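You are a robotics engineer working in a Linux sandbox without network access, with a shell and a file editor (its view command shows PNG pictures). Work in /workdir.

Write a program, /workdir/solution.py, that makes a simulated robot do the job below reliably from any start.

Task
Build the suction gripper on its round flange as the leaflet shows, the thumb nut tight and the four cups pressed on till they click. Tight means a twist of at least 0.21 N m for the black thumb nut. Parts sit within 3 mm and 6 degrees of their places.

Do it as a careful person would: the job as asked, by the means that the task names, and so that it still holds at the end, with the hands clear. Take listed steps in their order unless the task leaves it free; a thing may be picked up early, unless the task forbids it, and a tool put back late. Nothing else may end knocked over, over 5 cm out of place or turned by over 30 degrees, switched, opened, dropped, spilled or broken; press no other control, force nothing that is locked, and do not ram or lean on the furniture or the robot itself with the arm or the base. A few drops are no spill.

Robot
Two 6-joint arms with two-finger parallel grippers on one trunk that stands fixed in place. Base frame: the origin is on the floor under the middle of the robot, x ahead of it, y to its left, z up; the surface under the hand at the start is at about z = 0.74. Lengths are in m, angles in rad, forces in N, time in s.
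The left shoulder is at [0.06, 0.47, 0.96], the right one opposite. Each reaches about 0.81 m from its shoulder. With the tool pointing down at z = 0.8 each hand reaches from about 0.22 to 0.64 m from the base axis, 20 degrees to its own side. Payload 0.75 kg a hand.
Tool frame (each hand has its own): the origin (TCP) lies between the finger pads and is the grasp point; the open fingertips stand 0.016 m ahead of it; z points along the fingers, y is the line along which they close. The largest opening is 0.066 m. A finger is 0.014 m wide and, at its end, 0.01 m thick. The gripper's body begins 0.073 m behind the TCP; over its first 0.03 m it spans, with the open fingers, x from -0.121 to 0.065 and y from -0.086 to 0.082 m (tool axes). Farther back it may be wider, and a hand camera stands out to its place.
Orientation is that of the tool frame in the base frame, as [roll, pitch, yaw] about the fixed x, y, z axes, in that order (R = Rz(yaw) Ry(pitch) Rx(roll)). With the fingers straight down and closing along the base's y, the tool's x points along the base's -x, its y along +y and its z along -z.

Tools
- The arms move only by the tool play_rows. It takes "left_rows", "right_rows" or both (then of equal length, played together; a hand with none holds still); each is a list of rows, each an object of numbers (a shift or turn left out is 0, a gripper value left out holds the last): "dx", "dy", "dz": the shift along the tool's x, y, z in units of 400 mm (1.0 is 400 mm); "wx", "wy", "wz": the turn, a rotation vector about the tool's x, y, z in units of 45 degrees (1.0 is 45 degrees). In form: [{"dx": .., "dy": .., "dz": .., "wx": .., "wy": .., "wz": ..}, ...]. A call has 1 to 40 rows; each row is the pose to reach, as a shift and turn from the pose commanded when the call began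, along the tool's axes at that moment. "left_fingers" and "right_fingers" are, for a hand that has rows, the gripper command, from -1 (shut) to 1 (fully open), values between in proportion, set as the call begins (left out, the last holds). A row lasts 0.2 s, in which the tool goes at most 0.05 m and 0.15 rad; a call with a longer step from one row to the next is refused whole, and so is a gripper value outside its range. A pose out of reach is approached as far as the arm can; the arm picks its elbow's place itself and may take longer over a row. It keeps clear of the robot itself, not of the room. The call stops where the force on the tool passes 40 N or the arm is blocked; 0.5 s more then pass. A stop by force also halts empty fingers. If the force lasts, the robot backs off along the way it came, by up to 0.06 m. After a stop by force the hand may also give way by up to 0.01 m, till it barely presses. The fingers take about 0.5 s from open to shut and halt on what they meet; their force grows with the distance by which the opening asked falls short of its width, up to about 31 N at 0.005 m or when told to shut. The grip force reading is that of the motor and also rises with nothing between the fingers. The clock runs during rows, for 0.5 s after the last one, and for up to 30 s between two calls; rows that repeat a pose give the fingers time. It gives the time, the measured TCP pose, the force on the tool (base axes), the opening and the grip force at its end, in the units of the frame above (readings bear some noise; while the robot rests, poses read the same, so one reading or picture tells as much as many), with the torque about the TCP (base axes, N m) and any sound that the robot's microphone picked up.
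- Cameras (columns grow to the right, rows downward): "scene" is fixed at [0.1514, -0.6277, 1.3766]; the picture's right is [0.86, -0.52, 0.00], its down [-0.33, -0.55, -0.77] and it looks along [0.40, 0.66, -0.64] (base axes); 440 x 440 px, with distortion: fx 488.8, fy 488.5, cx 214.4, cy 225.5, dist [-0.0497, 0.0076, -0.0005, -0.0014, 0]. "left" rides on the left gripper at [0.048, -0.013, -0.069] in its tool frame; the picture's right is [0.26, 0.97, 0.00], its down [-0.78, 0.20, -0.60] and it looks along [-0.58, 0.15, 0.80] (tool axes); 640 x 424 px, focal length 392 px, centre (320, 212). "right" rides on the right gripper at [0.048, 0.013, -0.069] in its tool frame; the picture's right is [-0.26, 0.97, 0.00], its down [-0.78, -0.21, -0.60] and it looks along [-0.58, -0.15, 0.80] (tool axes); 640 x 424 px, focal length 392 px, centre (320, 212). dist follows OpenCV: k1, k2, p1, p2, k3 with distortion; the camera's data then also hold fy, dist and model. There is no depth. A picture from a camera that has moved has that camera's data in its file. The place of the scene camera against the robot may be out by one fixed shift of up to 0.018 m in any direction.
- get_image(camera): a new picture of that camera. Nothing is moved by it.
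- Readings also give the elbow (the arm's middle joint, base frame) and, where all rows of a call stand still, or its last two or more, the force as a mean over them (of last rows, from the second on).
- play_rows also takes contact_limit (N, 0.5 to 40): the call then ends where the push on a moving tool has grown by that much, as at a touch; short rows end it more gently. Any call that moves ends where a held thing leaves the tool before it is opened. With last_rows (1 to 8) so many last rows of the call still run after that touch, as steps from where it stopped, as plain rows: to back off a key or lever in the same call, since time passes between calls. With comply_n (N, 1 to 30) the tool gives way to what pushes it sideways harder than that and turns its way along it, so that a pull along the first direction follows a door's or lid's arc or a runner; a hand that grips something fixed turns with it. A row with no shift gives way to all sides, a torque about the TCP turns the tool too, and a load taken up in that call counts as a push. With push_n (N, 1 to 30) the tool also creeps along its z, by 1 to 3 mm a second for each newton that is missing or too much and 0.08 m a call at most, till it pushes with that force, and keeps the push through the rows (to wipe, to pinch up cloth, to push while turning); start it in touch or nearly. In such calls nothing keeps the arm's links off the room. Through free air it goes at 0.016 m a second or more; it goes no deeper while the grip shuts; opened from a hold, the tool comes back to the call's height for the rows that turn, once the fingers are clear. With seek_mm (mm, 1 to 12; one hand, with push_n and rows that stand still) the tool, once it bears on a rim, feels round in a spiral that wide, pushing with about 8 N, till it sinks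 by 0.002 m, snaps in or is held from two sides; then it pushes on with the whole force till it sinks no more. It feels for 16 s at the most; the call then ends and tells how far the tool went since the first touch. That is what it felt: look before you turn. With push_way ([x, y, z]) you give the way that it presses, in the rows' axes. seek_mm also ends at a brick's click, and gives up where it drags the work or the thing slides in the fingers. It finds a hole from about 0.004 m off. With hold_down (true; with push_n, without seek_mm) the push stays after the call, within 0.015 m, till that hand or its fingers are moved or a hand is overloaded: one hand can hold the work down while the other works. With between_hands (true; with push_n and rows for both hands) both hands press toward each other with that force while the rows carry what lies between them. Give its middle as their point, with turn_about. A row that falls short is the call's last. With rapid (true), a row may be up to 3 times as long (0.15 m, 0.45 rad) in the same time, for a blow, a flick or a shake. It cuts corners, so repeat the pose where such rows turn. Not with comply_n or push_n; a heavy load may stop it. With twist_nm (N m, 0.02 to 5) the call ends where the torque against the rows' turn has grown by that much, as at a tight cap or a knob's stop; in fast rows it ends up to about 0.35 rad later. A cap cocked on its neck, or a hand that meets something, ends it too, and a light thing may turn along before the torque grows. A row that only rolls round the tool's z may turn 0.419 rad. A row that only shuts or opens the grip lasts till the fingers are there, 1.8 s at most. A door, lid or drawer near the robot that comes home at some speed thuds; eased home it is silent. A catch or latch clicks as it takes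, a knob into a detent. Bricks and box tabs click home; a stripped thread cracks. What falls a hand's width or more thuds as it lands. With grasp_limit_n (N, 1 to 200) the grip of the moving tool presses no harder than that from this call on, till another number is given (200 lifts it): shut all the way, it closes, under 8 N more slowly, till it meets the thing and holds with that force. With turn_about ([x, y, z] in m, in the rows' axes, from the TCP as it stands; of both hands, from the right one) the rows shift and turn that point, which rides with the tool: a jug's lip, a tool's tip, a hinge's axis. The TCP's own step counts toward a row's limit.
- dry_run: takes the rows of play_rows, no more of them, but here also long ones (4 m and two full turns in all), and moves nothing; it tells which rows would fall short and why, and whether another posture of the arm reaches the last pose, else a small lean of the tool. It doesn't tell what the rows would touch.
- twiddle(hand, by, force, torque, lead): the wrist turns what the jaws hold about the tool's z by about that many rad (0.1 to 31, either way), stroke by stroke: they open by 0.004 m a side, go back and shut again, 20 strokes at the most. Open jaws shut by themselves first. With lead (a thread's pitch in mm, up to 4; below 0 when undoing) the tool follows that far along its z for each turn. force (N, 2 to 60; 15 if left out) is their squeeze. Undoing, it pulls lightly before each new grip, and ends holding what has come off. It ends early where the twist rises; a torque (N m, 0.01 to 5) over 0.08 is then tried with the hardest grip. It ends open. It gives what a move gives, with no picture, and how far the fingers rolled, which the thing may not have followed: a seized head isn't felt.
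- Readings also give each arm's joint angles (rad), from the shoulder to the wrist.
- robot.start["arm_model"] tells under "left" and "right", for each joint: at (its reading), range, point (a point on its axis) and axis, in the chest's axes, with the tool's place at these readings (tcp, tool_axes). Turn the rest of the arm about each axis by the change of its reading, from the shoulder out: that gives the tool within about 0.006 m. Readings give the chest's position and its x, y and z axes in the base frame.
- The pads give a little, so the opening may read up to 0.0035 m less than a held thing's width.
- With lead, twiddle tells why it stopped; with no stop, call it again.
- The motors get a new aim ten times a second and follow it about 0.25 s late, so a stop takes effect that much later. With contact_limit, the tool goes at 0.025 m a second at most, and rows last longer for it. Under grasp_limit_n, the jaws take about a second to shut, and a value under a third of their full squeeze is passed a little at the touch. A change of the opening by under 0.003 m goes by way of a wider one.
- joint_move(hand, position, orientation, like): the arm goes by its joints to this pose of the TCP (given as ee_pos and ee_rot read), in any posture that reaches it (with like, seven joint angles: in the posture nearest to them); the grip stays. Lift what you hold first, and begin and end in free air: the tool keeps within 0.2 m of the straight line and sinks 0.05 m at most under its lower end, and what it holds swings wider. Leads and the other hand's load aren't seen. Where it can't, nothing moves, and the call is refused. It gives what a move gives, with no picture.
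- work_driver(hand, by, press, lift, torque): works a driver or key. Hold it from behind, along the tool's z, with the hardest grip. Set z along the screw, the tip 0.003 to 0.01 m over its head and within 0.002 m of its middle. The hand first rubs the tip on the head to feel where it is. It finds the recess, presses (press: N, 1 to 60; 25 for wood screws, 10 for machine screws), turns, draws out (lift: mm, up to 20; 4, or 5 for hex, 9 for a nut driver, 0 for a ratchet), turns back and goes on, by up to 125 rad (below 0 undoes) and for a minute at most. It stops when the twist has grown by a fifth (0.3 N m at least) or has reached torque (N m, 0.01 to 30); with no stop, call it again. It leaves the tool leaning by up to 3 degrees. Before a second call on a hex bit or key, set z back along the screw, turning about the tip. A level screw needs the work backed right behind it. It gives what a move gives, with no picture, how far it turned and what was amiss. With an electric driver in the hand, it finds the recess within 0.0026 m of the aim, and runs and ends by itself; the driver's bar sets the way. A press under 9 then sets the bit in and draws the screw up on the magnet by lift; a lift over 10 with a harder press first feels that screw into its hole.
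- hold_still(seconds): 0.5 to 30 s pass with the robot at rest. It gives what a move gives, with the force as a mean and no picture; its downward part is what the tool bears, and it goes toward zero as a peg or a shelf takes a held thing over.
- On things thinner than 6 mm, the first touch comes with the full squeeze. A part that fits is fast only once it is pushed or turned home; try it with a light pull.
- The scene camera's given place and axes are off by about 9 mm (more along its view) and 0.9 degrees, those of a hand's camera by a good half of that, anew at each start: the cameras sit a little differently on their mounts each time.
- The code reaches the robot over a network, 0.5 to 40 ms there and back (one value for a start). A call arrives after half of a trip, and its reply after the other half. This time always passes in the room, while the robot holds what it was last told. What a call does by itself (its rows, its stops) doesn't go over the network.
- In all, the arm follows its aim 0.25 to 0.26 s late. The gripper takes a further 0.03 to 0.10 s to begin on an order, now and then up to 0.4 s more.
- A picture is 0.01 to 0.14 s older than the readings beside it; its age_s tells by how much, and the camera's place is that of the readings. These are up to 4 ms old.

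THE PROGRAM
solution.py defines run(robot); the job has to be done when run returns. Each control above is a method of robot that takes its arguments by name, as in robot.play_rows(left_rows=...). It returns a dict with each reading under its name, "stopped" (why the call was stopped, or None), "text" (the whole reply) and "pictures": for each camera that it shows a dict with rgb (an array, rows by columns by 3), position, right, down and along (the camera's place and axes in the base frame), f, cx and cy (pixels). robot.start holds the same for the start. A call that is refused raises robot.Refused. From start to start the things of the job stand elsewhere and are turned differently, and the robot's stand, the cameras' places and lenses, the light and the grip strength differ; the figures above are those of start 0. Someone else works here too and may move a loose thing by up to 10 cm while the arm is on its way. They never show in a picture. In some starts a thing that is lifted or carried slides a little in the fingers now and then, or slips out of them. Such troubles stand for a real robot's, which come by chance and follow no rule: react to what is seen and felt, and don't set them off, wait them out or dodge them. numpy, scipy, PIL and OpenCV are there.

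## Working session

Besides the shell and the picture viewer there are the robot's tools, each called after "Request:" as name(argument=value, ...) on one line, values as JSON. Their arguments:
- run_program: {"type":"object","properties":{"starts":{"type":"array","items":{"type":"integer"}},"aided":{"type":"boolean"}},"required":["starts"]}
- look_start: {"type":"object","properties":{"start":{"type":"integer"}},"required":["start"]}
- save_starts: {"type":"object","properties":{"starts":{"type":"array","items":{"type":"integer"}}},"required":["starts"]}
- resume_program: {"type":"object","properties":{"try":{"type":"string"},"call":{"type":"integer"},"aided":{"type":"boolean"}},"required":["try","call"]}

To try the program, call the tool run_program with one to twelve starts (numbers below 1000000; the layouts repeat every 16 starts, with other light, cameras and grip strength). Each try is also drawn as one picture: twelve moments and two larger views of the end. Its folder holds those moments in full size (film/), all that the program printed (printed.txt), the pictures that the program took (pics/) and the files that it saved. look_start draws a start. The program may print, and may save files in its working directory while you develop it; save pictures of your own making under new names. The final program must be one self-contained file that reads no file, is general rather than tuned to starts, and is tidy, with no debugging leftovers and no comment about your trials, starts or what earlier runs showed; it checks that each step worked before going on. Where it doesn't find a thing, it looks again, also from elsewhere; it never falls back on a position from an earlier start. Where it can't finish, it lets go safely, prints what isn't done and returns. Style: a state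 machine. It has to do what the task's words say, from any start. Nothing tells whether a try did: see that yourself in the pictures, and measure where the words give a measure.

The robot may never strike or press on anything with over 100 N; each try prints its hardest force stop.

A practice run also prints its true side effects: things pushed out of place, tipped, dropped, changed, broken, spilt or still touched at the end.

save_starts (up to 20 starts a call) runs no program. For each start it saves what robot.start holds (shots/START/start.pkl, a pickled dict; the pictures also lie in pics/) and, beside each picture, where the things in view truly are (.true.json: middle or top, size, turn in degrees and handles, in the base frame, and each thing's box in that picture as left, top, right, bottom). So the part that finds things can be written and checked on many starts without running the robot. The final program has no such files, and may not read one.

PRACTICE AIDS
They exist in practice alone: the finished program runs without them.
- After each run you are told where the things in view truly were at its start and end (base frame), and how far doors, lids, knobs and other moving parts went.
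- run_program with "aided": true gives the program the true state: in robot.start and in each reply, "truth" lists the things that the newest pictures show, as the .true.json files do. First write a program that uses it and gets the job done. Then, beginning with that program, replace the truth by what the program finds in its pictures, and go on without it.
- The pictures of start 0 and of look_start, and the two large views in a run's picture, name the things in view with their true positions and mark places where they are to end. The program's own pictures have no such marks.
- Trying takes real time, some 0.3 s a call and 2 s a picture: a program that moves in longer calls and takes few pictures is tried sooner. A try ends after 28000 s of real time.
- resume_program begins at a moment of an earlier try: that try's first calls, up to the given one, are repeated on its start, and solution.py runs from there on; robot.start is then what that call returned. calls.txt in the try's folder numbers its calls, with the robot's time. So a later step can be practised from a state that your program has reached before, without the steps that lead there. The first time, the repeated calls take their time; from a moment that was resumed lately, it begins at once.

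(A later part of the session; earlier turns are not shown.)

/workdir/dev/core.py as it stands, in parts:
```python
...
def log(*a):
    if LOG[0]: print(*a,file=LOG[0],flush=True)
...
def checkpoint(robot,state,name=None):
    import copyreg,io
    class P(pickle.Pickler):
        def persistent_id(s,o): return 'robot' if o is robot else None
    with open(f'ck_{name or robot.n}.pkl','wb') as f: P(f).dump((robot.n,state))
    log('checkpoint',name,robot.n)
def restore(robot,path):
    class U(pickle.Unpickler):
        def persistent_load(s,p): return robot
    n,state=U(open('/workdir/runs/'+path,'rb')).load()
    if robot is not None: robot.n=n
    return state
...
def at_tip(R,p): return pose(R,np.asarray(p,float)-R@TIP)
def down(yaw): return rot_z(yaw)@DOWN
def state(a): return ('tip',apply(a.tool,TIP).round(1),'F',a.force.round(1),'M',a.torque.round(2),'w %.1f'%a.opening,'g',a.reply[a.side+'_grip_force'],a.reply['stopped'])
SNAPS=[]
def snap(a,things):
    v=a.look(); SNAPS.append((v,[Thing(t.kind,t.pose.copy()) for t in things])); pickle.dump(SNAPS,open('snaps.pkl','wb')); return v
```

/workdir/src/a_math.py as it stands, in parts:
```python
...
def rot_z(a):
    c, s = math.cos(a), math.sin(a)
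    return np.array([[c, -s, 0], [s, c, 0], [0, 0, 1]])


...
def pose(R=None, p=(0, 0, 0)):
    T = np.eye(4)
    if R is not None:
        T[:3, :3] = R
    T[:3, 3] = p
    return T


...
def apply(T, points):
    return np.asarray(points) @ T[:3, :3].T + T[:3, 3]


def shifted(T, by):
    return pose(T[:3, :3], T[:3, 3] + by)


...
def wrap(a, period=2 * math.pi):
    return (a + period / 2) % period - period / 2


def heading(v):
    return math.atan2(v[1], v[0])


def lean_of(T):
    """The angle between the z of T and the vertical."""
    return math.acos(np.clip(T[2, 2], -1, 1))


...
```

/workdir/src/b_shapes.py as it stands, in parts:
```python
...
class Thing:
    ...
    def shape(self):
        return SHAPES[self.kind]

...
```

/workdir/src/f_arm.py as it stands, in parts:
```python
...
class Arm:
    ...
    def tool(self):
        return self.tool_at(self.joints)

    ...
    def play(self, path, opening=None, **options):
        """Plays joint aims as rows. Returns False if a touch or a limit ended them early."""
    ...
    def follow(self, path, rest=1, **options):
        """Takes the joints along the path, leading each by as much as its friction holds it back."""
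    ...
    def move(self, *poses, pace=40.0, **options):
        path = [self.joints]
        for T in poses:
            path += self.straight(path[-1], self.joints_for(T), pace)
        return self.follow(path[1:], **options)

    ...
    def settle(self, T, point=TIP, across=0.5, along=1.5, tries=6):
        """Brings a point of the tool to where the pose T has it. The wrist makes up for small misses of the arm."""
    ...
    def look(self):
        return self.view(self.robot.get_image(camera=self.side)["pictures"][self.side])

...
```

```bash
cd /workdir; cat src/f_arm.py; cat dev/core.py; cat solution.py
```

```text
# ---------------------------------------------------------------- arms

# Spread of an arm's errors: base shift, base tilt, joint zeros, camera shift, camera turn.
ERROR_SPREAD = np.r_[6, 5, 2, np.radians([0.35, 0.35, 1.2, 0.15, 0.15, 3.5, 2.5, 1.5]),
                     7, 5, 7, np.radians([0.6, 0.6, 0.7])]
# How far each joint's aim has to lead it when it turns back, stands and turns on; and the misses not worth a move.
LEADS = np.array([[-3.3, -36, -12, -3, -4.5, -3.3], [0, -12, -3, 0, 0, 0], [3.3, -2, 3, 3, 4, 3.3]]) / 1000
NEAR_ENOUGH = np.array([1.2, 1.5, 1.5, 1, 1, 3]) / 1000
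WIDEST = 66.0


class Arm:
    """One arm, moved in true coordinates by way of its calibration."""

    def __init__(self, robot, side):
        self.robot, self.side = robot, side
        self.reply = robot.start
        self.errors = np.zeros(len(ERROR_SPREAD))
        self.expected = self.errors.copy()              # what is known of them before any part is seen
        self.certainty = np.diag(ERROR_SPREAD ** -2)
        self.white = np.full(3, 130.0)
        self.leads = LEADS.copy()
        self.aim = self.joints      # the joint angles last commanded, as far as they are known
        picture = robot.start["pictures"][side]
        u, _, v = np.linalg.svd(np.c_[picture["right"], picture["down"], picture["along"]])
        self.given_mount = inv(read_pose(robot.start, side)) @ pose(u @ v, np.array(picture["position"]) * 1000)

    # calibration

    def base(self, errors):
        R, shoulder = rot(np.r_[errors[3:5], 0]), SHOULDER[self.side]
        return pose(R, shoulder + errors[:3] - R @ shoulder)

    def tool_at(self, joints, errors=None):
        errors = self.errors if errors is None else errors
        return self.base(errors) @ forward(self.side, joints + errors[5:11])

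    def mount(self, errors=None):
        return nudged(self.given_mount, (self.errors if errors is None else errors)[11:])

    def sensitivity(self, joints):
        """How the camera's pose changes with each of the errors."""
        camera, steps = self.tool_at(joints) @ self.mount(), ERROR_SPREAD * 1e-3
        return np.array([gap(camera, self.tool_at(joints, e) @ self.mount(e))
                         for e in self.errors + np.diag(steps)]).T / steps

    def joints_for(self, T):
        return inverse(self.side, inv(self.base(self.errors)) @ T) - self.errors[5:11]

    def slack(self, T):
        """How far the pose keeps the joints from their limits and the arm from being straight."""
        q = self.joints_for(T)
        return min((q - JOINT_LOW).min(), (JOINT_HIGH - q).min(), q[2] - 0.3, q[4] - 0.15)

    def facing(self, p, lean=0.0, roll=0.0):
        """The pose at p that leans away from the shoulder; at roll 0 the camera is on the shoulder's side."""
        return pose(rot_z(heading(np.asarray(p) - SHOULDER[self.side])) @ rot_y(-lean) @ rot_z(roll) @ DOWN, p)

    # readings

    @property
    def joints(self):
        return inverse(self.side, read_pose(self.reply, self.side))

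    @property
    def tool(self):
        return self.tool_at(self.joints)

    @property
    def opening(self):
        return self.reply[self.side + "_gripper_width"] * 1000

    @property
    def force(self):
        return np.array(self.reply[self.side + "_ft_force"])

    @property
    def torque(self):
        return np.array(self.reply[self.side + "_wrist_torque"])

    # motion

    def play(self, path, opening=None, **options):
        """Plays joint aims as rows. Returns False if a touch or a limit ended them early."""
        options = dict(options)
        if opening is not None:
            options[self.side + "_fingers"] = float(np.clip(2 * opening / WIDEST - 1, -1, 1))
        path = self.fill(path)
        while len(path):
            start, rows = inv(forward(self.side, self.aim)), []
            for q in path[:40]:
                step = start @ forward(self.side, q)
                turn = rotvec(step[:3, :3])
                if rows and norm(turn) > 2.7:
                    break
                rows.append(dict(zip(("dx", "dy", "dz", "wx", "wy", "wz"),
                                     np.r_[step[:3, 3] / 400, turn / deg(45)].tolist())))
            self.reply = self.robot.play_rows(**{self.side + "_rows": rows}, **options)
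            if self.reply["stopped"] or "is now the measured" in self.reply["text"]:
                self.aim = self.joints
                return False
            self.aim, path = np.array(path[len(rows) - 1]), path[len(rows):]
        return True

    def fill(self, path):
        """The path with further aims put in wherever a step is too long for one row."""
        filled = [self.aim]
        for q in path:
            last = filled[-1]
            step = gap(forward(self.side, last), forward(self.side, q))
            count = math.ceil(max(norm(step[:3]) / 46, norm(step[3:]) / 0.14, 1))
            filled += [last + (q - last) * (k + 1) / count for k in range(count)]
        return filled[1:]

    def straight(self, start, end, pace=40.0):
        """Joint aims that take the TCP along a straight line, at most pace mm a row."""
        A, B = self.tool_at(start), self.tool_at(end)
        swing = rotvec(turn_onto(A[:3, 2], B[:3, 2]))
        turn = norm(swing) + abs(end[5] - start[5]) + abs(end[0] - start[0]) + abs(end[3] - start[3])
        count = math.ceil(max(norm(B[:3, 3] - A[:3, 3]) / pace, turn / 0.13, 1))
        path = []
        for u in np.arange(1, count + 1) / count:
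            q = self.joints_for(pose(rot(swing * u) @ A[:3, :3], A[:3, 3] + (B[:3, 3] - A[:3, 3]) * u))
            path.append(np.r_[q[:5], start[5] + (end[5] - start[5]) * u])
        return path

    def follow(self, path, rest=1, **options):
        """Takes the joints along the path, leading each by as much as its friction holds it back."""
        at = self.joints
        aims = []
        for q in path:
            way = (np.sign(q - at) * (np.abs(q - at) > NEAR_ENOUGH)).astype(int)
            at = np.where(way, q, at)
            aims.append(at + self.leads[way + 1, range(6)])
        if not self.play(aims + aims[-1:] * rest, **options):
            return False
        if rest and not options:
            learn = np.clip(self.aim - self.joints - self.leads[way + 1, range(6)], -0.008, 0.008)
            self.leads[way + 1, range(6)] += 0.3 * learn * (way != 0)
        return True

    def move(self, *poses, pace=40.0, **options):
        path = [self.joints]
        for T in poses:
            path += self.straight(path[-1], self.joints_for(T), pace)
        return self.follow(path[1:], **options)

    def jump(self, T):
        """Goes to a pose in free air by the joints; after that the commanded pose is known exactly."""
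        self.aim = self.joints_for(T)
        T = forward(self.side, self.aim)
        angles = [math.atan2(T[2, 1], T[2, 2]), -math.asin(T[2, 0]), math.atan2(T[1, 0], T[0, 0])]
        self.reply = self.robot.joint_move(hand=self.side, position=(T[:3, 3] / 1000).tolist(), orientation=angles)

    def settle(self, T, point=TIP, across=0.5, along=1.5, tries=6):
        """Brings a point of the tool to where the pose T has it. The wrist makes up for small misses of the arm."""
        for _ in range(tries):
            miss = apply(self.tool, point) - apply(T, point)
            log("   settle", (rot_z(-self.joints[0]) @ miss).round(1), (gap(T, self.tool)[3:] * 1000).round())
            if norm(miss[:2]) < across and abs(miss[2]) < along and norm(gap(T, self.tool)[3:]) < 0.02:
                return True
            goal = self.joints_for(T)
            if norm(miss[:2]) < 2.5 and abs(miss[2]) < along and norm(gap(T, self.tool)[3:]) < 0.015:
                goal[:5] = self.joints[:5]
                slopes = np.array([apply(self.tool_at(goal + step), point) - apply(self.tool_at(goal), point)
                                   for step in np.eye(6)[3:5] * 1e-3]).T[:2] / 1e-3
                goal[3:5] -= np.linalg.solve(slopes, miss[:2])
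            if not self.follow(self.straight(self.joints, goal)):
                break
        return False

    def look(self):
        return self.view(self.robot.get_image(camera=self.side)["pictures"][self.side])

    def view(self, picture):
        view = View(picture, self.side, self.joints, self.opening)
        white = view.mat_white()
        view.white = self.white = self.white if white is None else white
        self.place(view)
        return view

    def place(self, view):
        view.tool = self.tool_at(view.joints)
        view.camera = view.tool @ self.mount()
        view.cover_fingers()
        view.camera = nudged(view.camera, view.slip)

    def find_mount(self, views):
        """Places the camera on the hand by the fully open fingers, which alone stay sharp in the mean picture."""
        mean = np.mean([view.rgb for view in views], 0).astype(np.uint8)
        view = View(dict(self.robot.start["pictures"][self.side], rgb=mean), self.side, self.joints, WIDEST)
        view.camera, tool = self.given_mount, np.eye(4)
        fingers = both_fingers(FINGER_EDGES, WIDEST)
        edges = np.vstack(fingers)
        uv, normals = view.trace(edges, tool)
        shifts = np.repeat([view.best_shift(finger, tool, 60)[1] for finger in fingers], len(FINGER_EDGES), 0)
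        match = Match(edges[:, :3], uv + shifts, normals, len(edges))
        prior = np.diag(ERROR_SPREAD[11:] ** -2)
        for reach in (60, 60, 12, 8, 5, 3, 2, 2):
            if reach < 60:
                match = view.match(edges, tool, reach)
            H, b = view.equations(match, tool, reach / 4)
            A = -carry(view.eye, np.zeros(3))
            self.errors[11:] -= np.linalg.solve(A.T @ H @ A + prior, A.T @ b + prior @ self.errors[11:])
            view.camera = self.mount()
        self.expected = self.errors.copy()
        self.certainty[11:, 11:] += A.T @ H @ A

import glob,pickle,os
for _f in sorted(glob.glob('/workdir/src/[a-y]_*.py')): exec(compile(open(_f).read(),_f,'exec'),globals())
np.set_printoptions(precision=3,suppress=True,linewidth=170)
def kind_of(n):
    for k,w in(('flange','gripper flange'),('frame','cup frame'),('gasket','gasket'),('board','parts board'),('cup','suction cup'),('washer','thick washer'),('nut','thumb nut'),('pin','dowel'),('rest','rest block')):
        if w in n: return k
def true_things(tr):
    return [Thing(kind_of(t['name']),pose(rot_z(deg(t['yaw'])),[t['centre'][0]*1000,t['centre'][1]*1000,t['foot_top_z'][0]*1000])) for t in tr if kind_of(t['name'])]
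def dots(im,uv,col=(255,0,255),sc=1,r=12):
    for u,v in uv:
        if abs(u)<3000 and abs(v)<3000: cv2.circle(im,(int(((u+.5)*sc-.5)*16),int(((v+.5)*sc-.5)*16)),r,col,-1,cv2.LINE_AA,4)
def tile(ims,cols=3,sc=1,out='/workdir/pics/a.png'):
    ims=list(ims)
    while len(ims)%cols: ims.append(0*ims[0])
    cv2.imwrite(out,cv2.resize(np.vstack([np.hstack(ims[i:i+cols]) for i in range(0,len(ims),cols)])[...,::-1],None,fx=sc,fy=sc,interpolation=cv2.INTER_AREA))
def old_views(run):
    L=pickle.load(open(f'/workdir/runs/{run}/log.pkl','rb')); out=[]
    for tag,r,x in L:
        if tag.startswith('pic') and 'scene' not in tag:
            h=tag[4:]; out.append(View(r['pictures'][h],h,inverse(h,read_pose(x,h)),x[h+'_gripper_width']*1000)); out[-1].read=x
    return L,out
def camnom(h):
    s=1 if h=='left' else -1
    u,_,v=np.linalg.svd(np.array([[.2562*s,.9666,0],[-.7755,.2055*s,-.597],[-.577,.153*s,.802]]).T)
    return pose(u@v,[47.9,-12.9*s,-69.2])

RUNS={1:'007_start1',**{k:f'008_start{k}' for k in(16,19,21,22,23,26,27,28,29,30,31)}}
class Fake:
    def __init__(s,start): s.start=start
def survey_data(st):
    out,start=pickle.load(open(f'/workdir/runs/{RUNS[st]}/views.pkl','rb')); return out,start
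def truth_of(st):
    d={}
    for f in glob.glob(f'/workdir/shots/{st%16}/pics/*.true.json'):
        import json; j=json.load(open(f))
        for t in (j if isinstance(j,list) else j['things']): d[t['name'],tuple(np.round(t['centre'],2))]=t
    return list(d.values())
def load_survey(st):
    out,start=survey_data(st); arms={h:Arm(Fake(start),h) for h in('left','right')}; V=[]
    for h,a in arms.items():
        W=[]
        for p,side,q,o in out:
            if side==h and o>60:
                v=View(p,h,q,o); w=v.mat_white(); v.white=a.white=a.white if w is None else w; W.append(v)
        a.find_mount(W)
        for v in W: a.place(v)
        V+=W
    return arms,V

LOG=[None]
def log(*a):
    if LOG[0]: print(*a,file=LOG[0],flush=True)
class Counted:
    def __init__(s,robot,n=0): s.r,s.n,s.start,s.Refused=robot,n,robot.start,robot.Refused; s.f=open('replies.txt','w')
    def __getattr__(s,k):
        if k.startswith('__'): raise AttributeError(k)
        def call(**kw):
            r=getattr(s.r,k)(**kw); s.n+=1; s.last=r
            print('#',s.n,k,{a:(len(b) if a.endswith('rows') and isinstance(b,list) else b) for a,b in kw.items()},file=s.f)
            if k!='get_image': print('  ',' | '.join(l for l in r['text'].split('\n') if not any(w in l for w in('joint angles','elbow','chest','_ee_','wrist_torque')))[:700],file=s.f)
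            s.f.flush(); return r
        return call
def checkpoint(robot,state,name=None):
    import copyreg,io
    class P(pickle.Pickler):
        def persistent_id(s,o): return 'robot' if o is robot else None
    with open(f'ck_{name or robot.n}.pkl','wb') as f: P(f).dump((robot.n,state))
    log('checkpoint',name,robot.n)
def restore(robot,path):
    class U(pickle.Unpickler):
        def persistent_load(s,p): return robot
    n,state=U(open('/workdir/runs/'+path,'rb')).load()
    if robot is not None: robot.n=n
    return state
def _vstate(s): return {k:v for k,v in s.__dict__.items() if k not in('smooth','_flow','_colours')}
def _vset(s,d): s.__dict__.update(d); s._flow,s._colours={},{}; s.smooth=cv2.GaussianBlur(np.sqrt(s.rgb.astype(np.float32)+8)*22,(0,0),0.7)
View.__getstate__=_vstate; View.__setstate__=_vset
def overlay(v,things,sc=1):
    im=cv2.resize(v.rgb,None,fx=sc,fy=sc,interpolation=cv2.INTER_CUBIC) if sc!=1 else v.rgb.copy()
    for t in filter(v.sees,things): dots(im,v.project(apply(t.pose,v.facing(t,things)[:,:3])),sc=sc)
    return im
def guarded(fn):
    def run(robot):
        LOG[0]=open('log.txt','w')
        try: fn(Counted(robot))
        except Exception as e:
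            import traceback; log(traceback.format_exc()); print("ERR",repr(e)[:200])
    return run
SURVEY=[(270,320,940,-15,30),(280,360,920,-20,-45),(380,230,960,5,-95),(470,310,900,-20,30),(420,120,920,-20,30),(500,40,930,25,105),(270,30,930,-15,-15)]
def do_survey(robot):
    arms={h:Arm(robot,h) for h in('left','right')}; V=[a.view(robot.start['pictures'][h]) for h,a in arms.items()]
    for h,s in(('left',1),('right',-1)): arms[h].jump(arms[h].facing((300,s*400,1000)))
    for h,s in(('left',1),('right',-1)):
        a=arms[h]
        for x,y,z,l,r in SURVEY: a.move(a.facing((x,s*y,z),deg(l),deg(s*r)),rest=1); V.append(a.look())
        a.move(a.facing((300,s*400,1000)))
    S=Scene(arms); S.study(V); return S,V
def at_tip(R,p): return pose(R,np.asarray(p,float)-R@TIP)
def down(yaw): return rot_z(yaw)@DOWN
def state(a): return ('tip',apply(a.tool,TIP).round(1),'F',a.force.round(1),'M',a.torque.round(2),'w %.1f'%a.opening,'g',a.reply[a.side+'_grip_force'],a.reply['stopped'])
SNAPS=[]
def snap(a,things):
    v=a.look(); SNAPS.append((v,[Thing(t.kind,t.pose.copy()) for t in things])); pickle.dump(SNAPS,open('snaps.pkl','wb')); return v
import sys; sys.path.insert(0,'/workdir/dev')
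from core import *
@guarded
def run(robot):
    S,V=do_survey(robot); checkpoint(robot,S,'survey')
    a=S.arms['left']; fl=S.all('flange')[0]; pins=sorted(S.all('pin'),key=lambda t:-t.pose[1,3])
    yaw=heading(fl.pose[:3,0]); yaw=wrap(yaw-heading(fl.pose[:2,3]-SHOULDER['left'][:2]),math.pi)+heading(fl.pose[:2,3]-SHOULDER['left'][:2])
    def err(P,pt): return (rot_z(-a.joints[0])@(apply(a.tool,pt)-apply(P,pt))).round(1)
    for pin,s in zip(pins,(1,-1)):
        G=at_tip(down(yaw),pin.pose[:3,3]+UP*18)
        a.move(shifted(G,UP*100),shifted(G,UP*45),opening=30); log(err(G,TIP))
        v=a.look(); fit(pin,[v],S.things,STANDING)
        G=at_tip(down(yaw),pin.pose[:3,3]+UP*18)
        a.move(shifted(G,UP*18)); a.settle(shifted(G,UP*18),across=1); a.move(G,pace=10); a.settle(G)
        a.follow([a.joints]*3,opening=0); log('shut',err(G,TIP),*state(a)[2:]); held=inv(a.tool)@pin.pose; pt=held[:3,3]
        def place(): return pose(rot_z(heading((a.tool@held)[:3,0])),apply(fl.pose,[s*HOLE_X,0,BLOCK_TOP]))@inv(held)
        P=place(); a.move(shifted(G,UP*95),shifted(P,UP*55),shifted(P,UP*25)); log(err(P,pt)); pin.pose=a.tool@held; v=snap(a,S.things)
        fit(fl,[v],S.things,STANDING); P=place(); checkpoint(robot,(S,held,pin),'over%d'%s)
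        if s==1:
            rng=np.random.default_rng(1)
            for k in range(6):
                Q=shifted(P,np.r_[rng.uniform(-15,15,2),36]); a.move(shifted(Q,np.r_[rng.uniform(-30,30,2),50])); a.move(shifted(Q,UP*25)); a.move(shifted(Q,UP*3),pace=10); a.settle(shifted(Q,UP*3),pt)
                a.move(Q,pace=1); e=err(Q,pt); a.move(shifted(Q,-UP*3),pace=1); log('then',e,err(Q,pt))
            a.move(shifted(P,UP*50),shifted(P,UP*25)); log((a.leads*1000).round(1))
        Q=shifted(P,[0,0,3] if s==1 else [1.2,1.2,3])
        a.move(Q,pace=10); a.settle(Q,pt); a.move(shifted(Q,-UP*2),pace=1); log('near',err(P,pt),*state(a)[2:])
        a.play([a.aim]*5,push_n=3,seek_mm=3); pin.pose=a.tool@held; log('seek',err(P,pt),*state(a)[2:],a.reply['text'].split('first touch')[-1][:30]); snap(a,S.things)
        a.follow([a.joints]*3,opening=20); a.move(shifted(a.tool,UP*50)); snap(a,S.things)
    checkpoint(robot,S,'pins')
```

```bash
cd /workdir; cat src/g_scene.py
```

```text
# ---------------------------------------------------------------- the things on the table

STANDING = np.array([20, 20, 0.3, 0.004, 0.004, 0.5])     # how far a fit may move a thing that stands on its level
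ANY_WAY = np.array([20, 20, 10, 0.4, 0.4, 0.5])
VIEW_SPREAD = np.r_[0.3, 0.3, 0.3, np.full(3, deg(0.06))]
SHAPE_SPREAD = np.r_[0.15, 0.15, 0.15, 0.006, 0.006, 0.003]
SURE = 0.42     # the support that a thing needs to count as seen


def grid(reach, step):
    steps = np.arange(-(reach // step), reach // step + 1) * step
    return np.array([(x, y, 0.0) for x in steps for y in steps if math.hypot(x, y) <= reach * 1.1])


def softened(H, b, spread):
    """Normal equations, weakened by an error of that spread which all their data share."""
    K = np.linalg.inv(np.eye(len(b)) + H * spread ** 2)
    return K @ H, K @ b


def support(thing, views, others, offsets=np.zeros((1, 3)), blur=0.7):
    """For each offset of the thing, how well the views bear it out; 1 at the most."""
    total = np.zeros((2, len(offsets)))
    for view in views:
        total += view.support(thing, others, offsets, blur)
    return total[0] / (total[1] + 12)


def fit(thing, views, others, spread, reaches=(7, 5, 3, 2, 2)):
    """Moves the thing till its edges lie on those of the pictures."""
    start = thing.pose
    for reach in reaches:
        H = np.diag(spread ** -2.0)
        b = H @ gap(start, thing.pose)
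        for view in views:
            match = view.match(view.facing(thing, others), thing.pose, reach)
            dH, db = softened(*view.equations(match, thing.pose, reach / 4), SHAPE_SPREAD * 2)
            H, b = H + dH, b + db
        thing.pose = nudged(thing.pose, -np.linalg.solve(H, b))


def attitudes(kind, tips):
    """The rotations worth trying for a thing that is tipped by one of these angles."""
    shape = SHAPES[kind]
    for tip in tips:
        if shape.period:
            step = 7.0 / shape.radius if tip == 0 else deg(15)
            leans = [np.eye(3)] if tip == 0 else [rot_x(deg(tip)), rot_y(deg(tip))]
            turns = np.arange(0, shape.period if tip in (0, 180) else 2 * math.pi, step)
        else:
            leans = [rot_x(deg(tip))]
            turns = [0.0] if tip in (0, 180) else np.arange(0, 2 * math.pi, deg(20))
        yield from (rot_z(turn) @ lean for turn in turns for lean in leans)


def resting(kind, R, xy, level):
    """The pose with this rotation whose middle is over xy and whose lowest point is on the level."""
    shape = SHAPES[kind]
    return pose(R, np.r_[xy - (R @ shape.middle)[:2], level - (shape.skin @ R[2]).min()])


class Scene:
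    """What is known of the table: the things on it, where it is free, and the arms' errors."""

    def __init__(self, arms):
        self.arms = arms
        self.things = []
        self.open = np.ones(CHART_SIZE[::-1], bool)     # the cells of the chart where parts can be

    def all(self, kind):
        return [thing for thing in self.things if thing.kind == kind]

    def level(self, xy):
        """The height of the table, or of the board where that lies."""
        on_board = any(board.distance(np.r_[xy, TABLE][None])[0] < 0.5 for board in self.all("board"))
        return TABLE + 8 * on_board

    def study(self, views):
        """Calibrates the arms and finds the things, from the views of a first look round."""
        for arm in self.arms.values():
            arm.find_mount([view for view in views if view.side == arm.side])
        self.align_roughly(views)
        self.map_table(views)
        for kind in ("board", "flange", "frame", "gasket", "cup"):
            self.search(kind, views, rough=True)
        self.calibrate(views)
        self.things = []
        self.map_table(views)
        for kind in KINDS:
            self.search(kind, views)
        self.calibrate(views, (3, 2, 2))

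    # calibration

    def adjust(self, H, b):
        """Adds what is known of the arms beforehand to the normal equations, solves them and corrects the arms."""
        spans = {side: slice(17 * k, 17 * k + 17) for k, side in enumerate(self.arms)}
        for side, arm in self.arms.items():
            H[spans[side], spans[side]] += arm.certainty
            b[spans[side]] += arm.certainty @ (arm.errors - arm.expected)
        step = -np.linalg.solve(H, b)
        for side, arm in self.arms.items():
            arm.errors = arm.errors + step[spans[side]]
        return step[34:]

    def camera_slopes(self, view, size):
        J, first = np.zeros((6, size)), 17 * list(self.arms).index(view.side)
        J[:, first:first + 17] = self.arms[view.side].sensitivity(view.joints)
        return J

    def place(self, views):
        for view in views:
            self.arms[view.side].place(view)

    def align_roughly(self, views):
        """Corrects the arms till like patches of colour in different views fall on the same spots."""
        self.place(views)
        blobs = [(view, kind, uv) for view in views for kind in KINDS if kind != "board" for uv in view.blobs(kind)]
        pairs = [(i, j) for i, a in enumerate(blobs) for j, b in enumerate(blobs[:i])
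                 if a[1] == b[1] and a[0] is not b[0]]
        for scale in (40, 30, 20, 14, 10, 7, 5, 4):
            slopes = {view: self.camera_slopes(view, 34) for view in views}
            spots, Js = [], []
            for view, kind, uv in blobs:
                spots.append(view.on_level(uv, TABLE + KINDS[kind].level))
                ray = spots[-1] - view.eye
                Js.append(np.c_[np.eye(2), -ray[:2] / ray[2]] @ carry(view.eye, spots[-1])[:3] @ slopes[view])
            H, b = np.zeros((34, 34)), np.zeros(34)
            for i, j in pairs:
                error, J = (spots[i] - spots[j])[:2], Js[i] - Js[j]
                weight = 1 / (1 + error @ error / scale ** 2) ** 2 / (scale * 2 * KINDS[blobs[i][1]].count)
                H, b = H + weight * J.T @ J, b + weight * J.T @ error
            self.adjust(H, b)
            self.place(views)

    def calibrate(self, views, reaches=(8, 6, 4, 3, 2)):
        """Fits the arms' errors, the things and the views together to the edges."""
        size = 34 + 6 * (len(self.things) + len(views))
        for reach in reaches:
            H, b = np.zeros((size, size)), np.zeros(size)
            spans = {item: slice(34 + 6 * k, 40 + 6 * k) for k, item in enumerate(self.things + views)}
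            for thing in self.things:
                H[spans[thing], spans[thing]] += np.diag((ANY_WAY if thing.tipped else STANDING) ** -2.0)
                if not thing.tipped:
                    error = np.r_[0, 0, thing.pose[2, 3] - self.level_of(thing), np.cross(UP, thing.pose[:3, 2])]
                    b[spans[thing]] += error / STANDING ** 2
            for view in views:
                H[spans[view], spans[view]] += np.diag(VIEW_SPREAD ** -2)
                b[spans[view]] += view.slip / VIEW_SPREAD ** 2
                camera = self.camera_slopes(view, size)
                camera[:, spans[view]] = np.eye(6)
                for thing in filter(view.sees, self.things):
                    match = view.match(view.facing(thing, self.things), thing.pose, reach)
                    dH, db = softened(*view.equations(match, thing.pose, reach / 4), SHAPE_SPREAD)
                    J = -carry(view.eye, thing.pose[:3, 3]) @ camera
                    J[:, spans[thing]] = np.eye(6)
                    H, b = H + J.T @ dH @ J, b + J.T @ db
            steps = self.adjust(H, b).reshape(-1, 6)
            for thing, step in zip(self.things, steps):
                thing.pose = nudged(thing.pose, step)
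            for view, step in zip(views, steps[len(self.things):]):
                view.slip = view.slip + step
            self.place(views)

    def level_of(self, thing):
        return TABLE if thing.kind == "board" else self.level(thing.pose[:2, 3])

    # finding

    def chart(self, views, colour, z, known=()):
        """For each cell, the share of the views that show the colour there, leaving out known things."""
        total = np.zeros(CHART_SIZE[::-1] + (2,), np.float32)
        for view in views:
            clear = ~view.blind & ~view.silhouettes(known, 3)
            total += view.from_above(np.dstack([clear & view.coloured(colour), clear]), z)
        return total[..., 0] / (total[..., 1] + 0.1)

    def map_table(self, views):
        """Wide stretches without any mat are the leaflet, the floor or someone else's place."""
        other = (self.chart(views, "mat", TABLE) < 0.25).astype(np.uint8)
        wide = cv2.morphologyEx(other, cv2.MORPH_OPEN, np.ones((71, 71), np.uint8))
        for _ in range(6):
            wide = cv2.dilate(wide, np.ones((5, 5), np.uint8)) & other
        self.open = cv2.dilate(wide, np.ones((5, 5), np.uint8)) == 0

    def spots(self, kind, views, most):
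        """The likeliest places for a thing of that kind, by its colour."""
        looks = KINDS[kind]
        known = [thing for thing in self.things if thing.kind != "board" or kind == "rest"]
        radius = math.sqrt(looks.area / math.pi) / CELL
        likely = np.zeros(CHART_SIZE[::-1], np.float32)
        for level in (looks.level, looks.level + 8, 7) if kind == "pin" else (looks.level,):
            chart = self.chart(views, looks.colour, TABLE + level, known)
            patch = cv2.GaussianBlur(chart * self.open, (0, 0), 0.7 * radius)
            likely = np.maximum(likely, patch - cv2.GaussianBlur(chart, (0, 0), 1.6 * radius + 2))
        likely *= self.open & (np.abs(CHART_FROM[1] + CELL * np.arange(CHART_SIZE[1])) < 520)[:, None]
        found = []
        while len(found) < most and likely.max() > 0.04:
            found.append(cv2.minMaxLoc(likely)[3])
            cv2.circle(likely, found[-1], int(1.5 * radius + 2), 0, -1)
        return [CHART_FROM + CELL * np.array(cell) for cell in found]

    def try_at(self, kind, xy, views, tips, blur=0.7):
        """The thing of that kind near xy that the views bear out best, and its support."""
        shape, level = SHAPES[kind], TABLE if kind == "board" else self.level(xy)
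        offsets = grid(5 + shape.radius / 4, 1.5 + shape.radius / 40)
        guesses = [Thing(kind, resting(kind, R, xy, level), R[2, 2] < 1) for R in attitudes(kind, tips)]
        views = sorted((v for v in views if v.sees(guesses[0])), key=lambda v: norm(v.eye - guesses[0].middle))[:6]
        scores = [support(guess, views[:4], self.things, offsets, 2.0) for guess in guesses]
        best = (None, -1.0)
        for k in np.argsort([-score.max() for score in scores])[:2 if tips == (0,) else 5]:
            guess = guesses[k]
            guess.pose = shifted(guess.pose, offsets[scores[k].argmax()])
            fit(guess, views, self.things, ANY_WAY if guess.tipped else STANDING)
            best = max(best, (guess, support(guess, views, self.things, blur=blur)[0]), key=lambda pair: pair[1])
        return best

    def search(self, kind, views, rough=False):
        """Looks for the missing things of that kind, upright ones first, and adds those that it finds."""
        looks = KINDS[kind]
        while len(self.all(kind)) < looks.count:
            before = len(self.things)
            spots = self.spots(kind, views, looks.count - len(self.all(kind)) + (0 if rough else 5))
            found = []
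            for xy in spots:
                found.append(self.try_at(kind, xy, views, (0,), 2.0 if rough else 0.7))
                self.admit(*found[-1], 0.2 if rough else looks.clear)
                if len(self.all(kind)) == looks.count:
                    return
            if len(self.things) > before:
                continue
            for xy in spots[:3] if looks.tips and not rough else ():
                thing, score = self.try_at(kind, xy, views, looks.tips)
                found.append((thing, score - 0.12))
                if score > looks.clear + 0.12:
                    break
            if not found or not self.admit(*max(found, key=lambda pair: pair[1]), SURE):
                return

    def admit(self, thing, score, needed):
        """Adds the thing if it is borne out well enough and lies neither in another nor in the table."""
        crowds = any(other.distance(thing.middle[None])[0] < 1 for other in self.things if other.kind != "board")
        if score < needed or crowds or apply(thing.pose, thing.shape.skin)[:, 2].min() < TABLE - 3:
            return False
        thing.score = score
        self.things.append(thing)
        return True
```

```bash
cd /workdir
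tail -12 runs/012_start30/replies.txt | cut -c1-900; cat dev/snaps.py; cd dev; export OMP_NUM_THREADS=1 OPENBLAS_NUM_THREADS=1; python3 snaps.py 012_start30 : 3 0.6; grep -n "push_n" -A1 ../runs/012_start30/replies.txt | cut -c1-1000
```

```text
# 136 play_rows {'left_rows': 2}
   t: 210.5 | left_ft_force: [0.1, -1.0, -0.7] | left_gripper_width: 0.0068 | left_grip_force: 20.7 | right_ft_force: [-0.6, 0.4, -0.1] | right_gripper_width: 0.0662 | right_grip_force: 0.2 | left joints allow a turn about the tool's z of: [3.491, -2.443]
# 137 play_rows {'left_rows': 3}
   t: 211.7 | left_ft_force: [3.2, -2.5, -0.7] | left_gripper_width: 0.0068 | left_grip_force: 21.0 | right_ft_force: [0.9, 0.1, 1.4] | right_gripper_width: 0.0662 | right_grip_force: 0.1 | left joints allow a turn about the tool's z of: [3.491, -2.443]
# 138 play_rows {'left_rows': 5, 'push_n': 3, 'seek_mm': 3}
   t: 218.7 | left_ft_force: [-2.5, 1.7, 4.4] | left_mean force: [0.06, -0.05, 3.14] | left_gripper_width: 0.0068 | left_grip_force: 20.9 | right_ft_force: [-0.1, 0.5, 0.1] | right_mean force: [-0.02, 0.08, 0.01] | right_gripper_width: 0.0662 | right_grip_force: 0.1 | left joints allow a turn about the tool's z of: [3.491, -2.443] | the left tool went since the first touch: [-0.0005, 0.0004, -0.0054] | stopped in row 5 (left hand): it sank and bears again, or is held from two sides; the commanded pose is now the measured one
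# 139 get_image {'camera': 'left'}
# 140 play_rows {'left_rows': 4, 'left_fingers': -0.3939393939393939}
   t: 220.1 | left_ft_force: [-0.9, 1.5, -2.2] | left_mean force: [-0.73, 0.72, -1.08] | left_gripper_width: 0.0197 | left_grip_force: 0.0 | right_ft_force: [-0.6, 0.6, 0.1] | right_mean force: [0.2, 0.0, -0.25] | right_gripper_width: 0.0662 | right_grip_force: 0.0 | left joints allow a turn about the tool's z of: [3.491, -2.443]
# 141 play_rows {'left_rows': 3}
   t: 221.2 | left_ft_force: [0.0, 0.6, -3.5] | left_gripper_width: 0.0197 | left_grip_force: 0.1 | right_ft_force: [-0.2, -0.5, -0.1] | right_gripper_width: 0.0662 | right_grip_force: 0.1 | left joints allow a turn about the tool's z of: [3.491, -2.443]
# 142 get_image {'camera': 'left'}
from core import *
import sys
S=pickle.load(open(f'/workdir/runs/{sys.argv[1]}/snaps.pkl','rb')); sel=eval('S['+sys.argv[2]+']') if ':' in sys.argv[2] else [S[int(k)] for k in sys.argv[2].split(',')]
crop=len(sys.argv)>4
tile([(overlay(v,t,2)[:500,250:1050] if crop else overlay(v,t)) for v,t in sel],int(sys.argv[3]),float(sys.argv[4]) if crop else .8)
195:# 106 play_rows {'left_rows': 5, 'push_n': 3, 'seek_mm': 3}
196-   t: 180.7 | left_ft_force: [-0.4, -0.2, 1.4] | left_mean force: [1.12, 0.85, 4.67] | left_gripper_width: 0.007 | left_grip_force: 20.5 | right_ft_force: [1.0, 0.1, 0.6] | right_mean force: [0.08, 0.05, -0.07] | right_gripper_width: 0.0662 | right_grip_force: 0.1 | left joints allow a turn about the tool's z of: [3.491, -2.443] | the left tool went since the first touch: [0.0006, 0.0005, -0.0133] | stopped in row 5 (left hand): it sank and bears again, or is held from two sides; the commanded pose is now the measured one
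--
255:# 138 play_rows {'left_rows': 5, 'push_n': 3, 'seek_mm': 3}
256-   t: 218.7 | left_ft_force: [-2.5, 1.7, 4.4] | left_mean force: [0.06, -0.05, 3.14] | left_gripper_width: 0.0068 | left_grip_force: 20.9 | right_ft_force: [-0.1, 0.5, 0.1] | right_mean force: [-0.02, 0.08, 0.01] | right_gripper_width: 0.0662 | right_grip_force: 0.1 | left joints allow a turn about the tool's z of: [3.491, -2.443] | the left tool went since the first touch: [-0.0005, 0.0004, -0.0054] | stopped in row 5 (left hand): it sank and bears again, or is held from two sides; the commanded pose is now the measured one
```

View /workdir/pics/a.png

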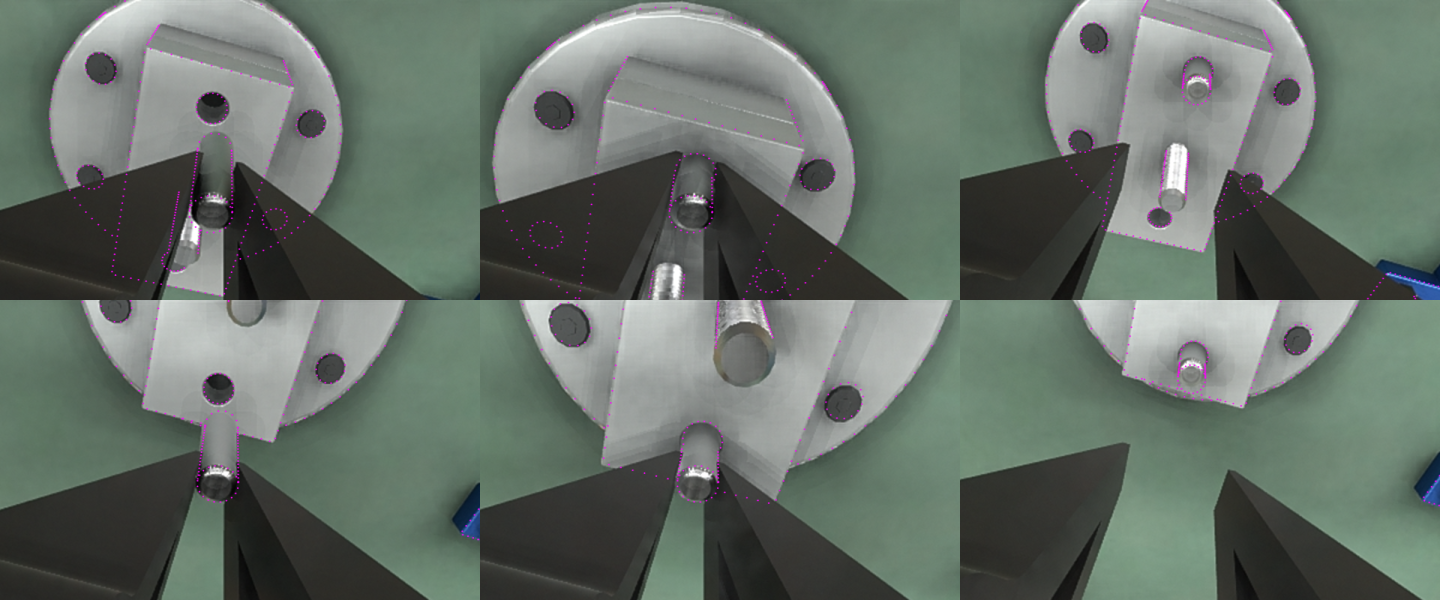

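```bash
cd /workdir; sed -i '/log("   settle"/d' src/f_arm.py; cd dev; export OMP_NUM_THREADS=1 OPENBLAS_NUM_THREADS=1; python3 -c "
from core import *
S=restore(None,'012_start30/ck_pins.pkl')
for t in S.things: print(t.kind,t.pose[:3,3].round(1),round(math.degrees(heading(t.pose[:3,0])),1),round(math.degrees(lean_of(t.pose)),1))
"
cat > ../solution.py <<'E'
import sys; sys.path.insert(0,'/workdir/dev')
from core import *
def near_yaw(a,T,period=math.pi):
    h=heading(T[:2,3]-SHOULDER[a.side][:2]); return wrap(heading(T[:3,0])-h,period)+h
def err(a,P,pt): return (apply(a.tool,pt)-apply(P,pt)).round(1)
def tail(a): return a.reply['text'].split("tool's z of")[-1][18:300].replace('\n',' | ')
def pick(S,a,t,yaw,h,opening,push):
    G=at_tip(down(yaw),t.pose[:3,3]+UP*h)
    a.move(shifted(a.tool,UP*(900-a.tool[2,3])),shifted(G,UP*120),shifted(G,UP*60),opening=opening)
    v=snap(a,S.things); fit(t,[v],S.things,STANDING)
    if t.shape.period: yaw=wrap(heading(t.pose[:3,0])-yaw,math.pi)+yaw
    G=at_tip(down(yaw),t.pose[:3,3]+UP*h)
    a.move(shifted(G,UP*15)); a.settle(shifted(G,UP*15),across=1); a.move(G,pace=5); log('down',err(a,G,TIP),*state(a)[2:])
    if push:
        a.play([a.aim]*5,push_n=push); log('pushed',err(a,G,TIP),*state(a)[2:],tail(a))
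    a.play([a.aim]*4,opening=0); log('shut',err(a,G,TIP),*state(a)[2:],tail(a))
    held=inv(a.tool)@t.pose; held[1,3]=0
    a.move(shifted(G,UP*100)); t.pose=a.tool@held; log('lifted',*state(a)[2:])
    v=a.look(); fit(t,[v],S.things,np.r_[2,2,1,.03,.03,.05]); log('in hand',gap(held,inv(a.tool)@t.pose)); SNAPS.append((v,[Thing(x.kind,x.pose.copy()) for x in S.things]))
    return inv(a.tool)@t.pose
def put(S,a,t,held,z,push,seek):
    fl=S.all('flange')[0]; pt=held[:3,3]
    def place(): 
        yaw=near_yaw(a,fl.pose); now=heading((a.tool@held)[:3,0]); turn=wrap(yaw-heading(-a.tool[:3,0])+0,2*math.pi)
        want=wrap(heading(fl.pose[:3,0])-now-turn,math.pi)+now+turn
        return pose(rot_z(want),apply(fl.pose,[0,0,STUD_TOP]))@inv(held)
    P=place(); a.move(shifted(a.tool,UP*(P[2,3]+40-a.tool[2,3])),shifted(P,UP*40),shifted(P,UP*20)); t.pose=a.tool@held
    v=snap(a,S.things); old=fl.pose; fit(fl,[v],S.things,STANDING); log('flange',gap(old,fl.pose)); P=place()
    a.move(shifted(P,UP*3),pace=10); a.settle(shifted(P,UP*3),pt); log('near',err(a,P,pt),gap(P,a.tool)[3:],*state(a)[2:])
    checkpoint(a.robot,(S,held,t),'over_'+t.kind)
    a.play([a.aim]*5,push_n=push,seek_mm=seek); t.pose=a.tool@held; log('seek',err(a,P,pt),gap(P,a.tool)[3:],*state(a)[2:],tail(a)); snap(a,S.things)
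    a.follow([a.joints]*3,opening=a.opening+12); a.move(shifted(a.tool,UP*70)); t.pose=pose(fl.pose[:3,:3],apply(fl.pose,[0,0,z])); snap(a,S.things)
@guarded
def run(robot):
    S=restore(robot,'012_start30/ck_pins.pkl'); a=S.arms['left']; fl=S.all('flange')[0]
    for p,s in zip(S.all('pin'),(1,-1)): p.pose=fl.pose@pose(None,[s*HOLE_X,0,28])
    for kind,h,op,push,z in(('gasket',0.5,50,2,42),('frame',2,50,0,46),('washer',0.5,40,2,58)):
        t=S.all(kind)[0]; log(kind)
        held=pick(S,a,t,near_yaw(a,t.pose if t.shape.period else fl.pose),h,op,push); put(S,a,t,held,z,3,3)
        checkpoint(robot,S,kind)
E
```

```text
board [429.4 -82.5 739.7] -93.0 0.1
flange [400.6 153.  740. ] 168.0 0.0
frame [440.2 311.5 740.2] 164.7 0.1
gasket [283.2 132.1 740.1] 124.5 0.0
cup [ 495.7 -264.1  740.1] 0.1 0.1
cup [525.7  63.3 740.1] 0.0 0.0
cup [303.5 228.5 739.9] 0.0 0.0
cup [364.8 -68.3 748.5] -116.5 71.4
rest [323.7 298.2 739.9] 90.2 0.0
nut [ 290.9 -145.4  740.1] 0.0 0.0
washer [290.2  23.  740.1] 0.0 0.0
pin [429.9 146.7 767.6] 0.3 1.4
pin [374.9 158.5 767.9] 0.2 0.3
```

Request:
resume_program(try="012_start30", call=142)

```text
start 30: the program ran to its end; ended at 356 s after 83 calls; force stops 0; side effects: none; picture: runs/013_start30/film.png
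truly, at the start (base frame, m): gripper flange middle [0.402, 0.155, 0.777], turned -12.0 degrees; dowel pin middle [0.496, 0.157, 0.755], turned -103.0 degrees; dowel pin middle [0.519, 0.106, 0.755], turned -121.0 degrees; red gasket middle [0.285, 0.134, 0.742], turned -55.0 degrees; blue cup frame middle [0.442, 0.313, 0.758], turned -15.0 degrees; thick washer middle [0.292, 0.025, 0.742], turned -159.0 degrees; black thumb nut middle [0.293, -0.143, 0.747], turned -124.0 degrees; orange suction cup middle [0.305, 0.23, 0.754], turned 77.0 degrees; orange suction cup middle [0.355, -0.06, 0.753], turned 34.0 degrees; orange suction cup middle [0.498, -0.261, 0.754], turned 136.0 degrees; orange suction cup middle [0.527, 0.066, 0.754], turned 6.0 degrees; wooden rest block middle [0.325, 0.3, 0.747], turned -90.0 degrees; wooden parts board middle [0.431, -0.08, 0.749], turned -93.0 degrees; gripper leaflet middle [0.692, 0.143, 0.873], turned -99.0 degrees
truly, at the end (base frame, m): gripper flange middle [0.393, 0.116, 0.777], turned -11.0 degrees; dowel pin middle [0.366, 0.121, 0.783], turned -115.0 degrees; dowel pin middle [0.504, 0.117, 0.744], turned -123.0 degrees; red gasket middle [0.276, 0.199, 0.742], turned -53.0 degrees; blue cup frame middle [0.425, 0.179, 0.766], turned -14.0 degrees; thick washer middle [0.408, 0.13, 0.784], turned -174.0 degrees; black thumb nut middle [0.293, -0.143, 0.747], turned -124.0 degrees; orange suction cup middle [0.305, 0.23, 0.754], turned 77.0 degrees; orange suction cup middle [0.355, -0.06, 0.753], turned 34.0 degrees; orange suction cup middle [0.498, -0.261, 0.754], turned 136.0 degrees; orange suction cup middle [0.53, 0.063, 0.754], turned 6.0 degrees; wooden rest block middle [0.325, 0.3, 0.747], turned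 -90.0 degrees; wooden parts board middle [0.431, -0.08, 0.749], turned -93.0 degrees; new element middle [0.395, -0.49, 0.767], turned -90.0 degrees; gripper leaflet middle [0.692, 0.143, 0.873], turned -99.0 degrees; clogged element middle [0.435, -0.64, 0.799], turned -90.0 degrees
```

```bash
cd /workdir; cat runs/013_start30/log.txt; cd dev; export OMP_NUM_THREADS=1 OPENBLAS_NUM_THREADS=1; python3 snaps.py 013_start30 :9 3
```

```text
gasket
down [-1.4 -3.4  0.4] F [-7.2 10.7 27.7] M [ 0.25 -0.03  0.02] w 49.8 g 0.0 None
pushed [-3.2 -0.7  0.5] F [ 0.7 -1.4 -1.4] M [-0.03 -0.02 -0.01] w 49.8 g 0.0 None chest position: [0.0001, -0.0003, 0.96] | chest axes: [[1.0, 0.0, 0.0], [0.0, 1.0, 0.0], [0.0, 0.0, 1.0]]
shut [-3.5 -0.2  0.6] F [ 0.3  0.7 -1.4] M [-0.09 -0.05  0.03] w 0.0 g 16.7 None chest position: [0.0001, -0.0003, 0.96] | chest axes: [[1.0, 0.0, 0.0], [0.0, 1.0, 0.0], [0.0, 0.0, 1.0]]
lifted F [-0.6  0.3 -2.6] M [-0.14 -0.02  0.  ] w 0.0 g 16.5 None
in hand [ 0.243  0.572 -0.018 -0.     0.001  0.014]
flange [-0.597 -0.077  0.016 -0.     0.    -0.017]
near [-8.7 -6.7  5. ] [ 0.004  0.007 -0.004] F [ 4.3 -3.8  0. ] M [ 0.13  0.08 -0.04] w 0.0 g 16.7 None
checkpoint over_gasket 165
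seek [-11.5 -15.1  -0.2] [-0.022 -0.017 -0.007] F [ 0.6 -4.8  3. ] M [-0.06 -0.06  0.04] w 0.0 g 16.5 None the left tool went since the first touch: [-0.0067, -0.0042, 0.0] | chest position: [0.0, -0.0004, 0.96] | chest axes: [[1.0, 0.0, 0.0001], [0.0, 1.0, 0.0001], [-0.0001, -0.0001, 1.0]]
checkpoint gasket 170
frame
down [  0.1 -11.4  -1.6] F [-14.4  -0.9  24.4] M [0.77 0.35 0.24] w 48.8 g 0.0 None
shut [ 3.4 -3.3 -1.8] F [-12.8   4.1  26.7] M [0.87 0.42 0.27] w 31.4 g 20.7 None chest position: [-0.0006, -0.0004, 0.9598] | chest axes: [[1.0, 0.0, 0.0007], [0.0, 1.0, 0.0002], [-0.0007, -0.0002, 1.0]]
lifted F [-0.4  0.3 -4.6] M [-0.07 -0.12  0.01] w 31.4 g 20.6 None
in hand [-0.5    0.095 -0.506  0.004 -0.005  0.001]
flange [-0.572 -0.692 -0.005 -0.    -0.    -0.017]
near [ 0.7  3.1 -0.1] [0.003 0.008 0.003] F [ 2.5 -2.8 -2.5] M [0.04 0.   0.04] w 31.8 g 20.6 None
checkpoint over_frame 192
seek [  7.8  -1.7 -27.9] [-0.028 -0.009  0.004] F [0.9 0.5 2.5] M [-0.06  0.18 -0.01] w 31.7 g 20.9 stopped in row 5 (left hand): it sank and bears again, or is held from two sides; the commanded pose is now the measured one the left tool went since the first touch: [-0.0001, 0.001, -0.0106] | chest position: [0.0002, 0.0, 0.9601] | chest axes: [[1.0, 0.0, 0.0], [0.0, 1.0, 0.0], [0.0, 0.0, 1.0]] | stopped in row 5 (left hand): it sank and bears again, or is held from two sides; the commanded pose is now the 
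checkpoint frame 197
washer
down [1.7 1.4 1.9] F [-2.1  4.7  0.7] M [0.14 0.08 0.  ] w 39.7 g 0.0 None
pushed [2.  0.9 0.2] F [-3.6  7.8  6.8] M [ 0.12  0.14 -0.03] w 39.0 g 0.1 None hest position: [0.0001, 0.0001, 0.9601] | chest axes: [[1.0, 0.0, 0.0001], [0.0, 1.0, -0.0001], [-0.0001, 0.0001, 1.0]]
shut [ 2.9 -0.8  0.3] F [-2.8  5.5  4.6] M [0.15 0.05 0.  ] w 22.9 g 20.6 None hest position: [0.0002, 0.0, 0.9601] | chest axes: [[1.0, 0.0, 0.0001], [0.0, 1.0, 0.0], [-0.0001, 0.0, 1.0]]
lifted F [-0.9  0.4 -3.7] M [-0.11 -0.1   0.01] w 22.9 g 21.0 None
in hand [-0.05  -0.163 -1.143 -0.002 -0.03  -0.   ]
flange [-0.773 -1.026  0.017 -0.     0.    -0.048]
near [ 1.7 -1.3  1.9] [-0.007 -0.011 -0.001] F [0.8 0.  0. ] M [0.1  0.09 0.01] w 22.3 g 21.3 None
checkpoint over_washer 220
seek [ -0.3  -9.6 -31.1] [-0.017 -0.029 -0.   ] F [ 5.6 -6.   5. ] M [-0.02  0.08  0.02] w 22.2 g 21.3 None the left tool went since the first touch: [-0.0092, -0.002, 0.0] | chest position: [0.0002, -0.0001, 0.9601] | chest axes: [[1.0, 0.0, 0.0001], [0.0, 1.0, 0.0001], [-0.0001, -0.0001, 1.0]]
checkpoint washer 225
```

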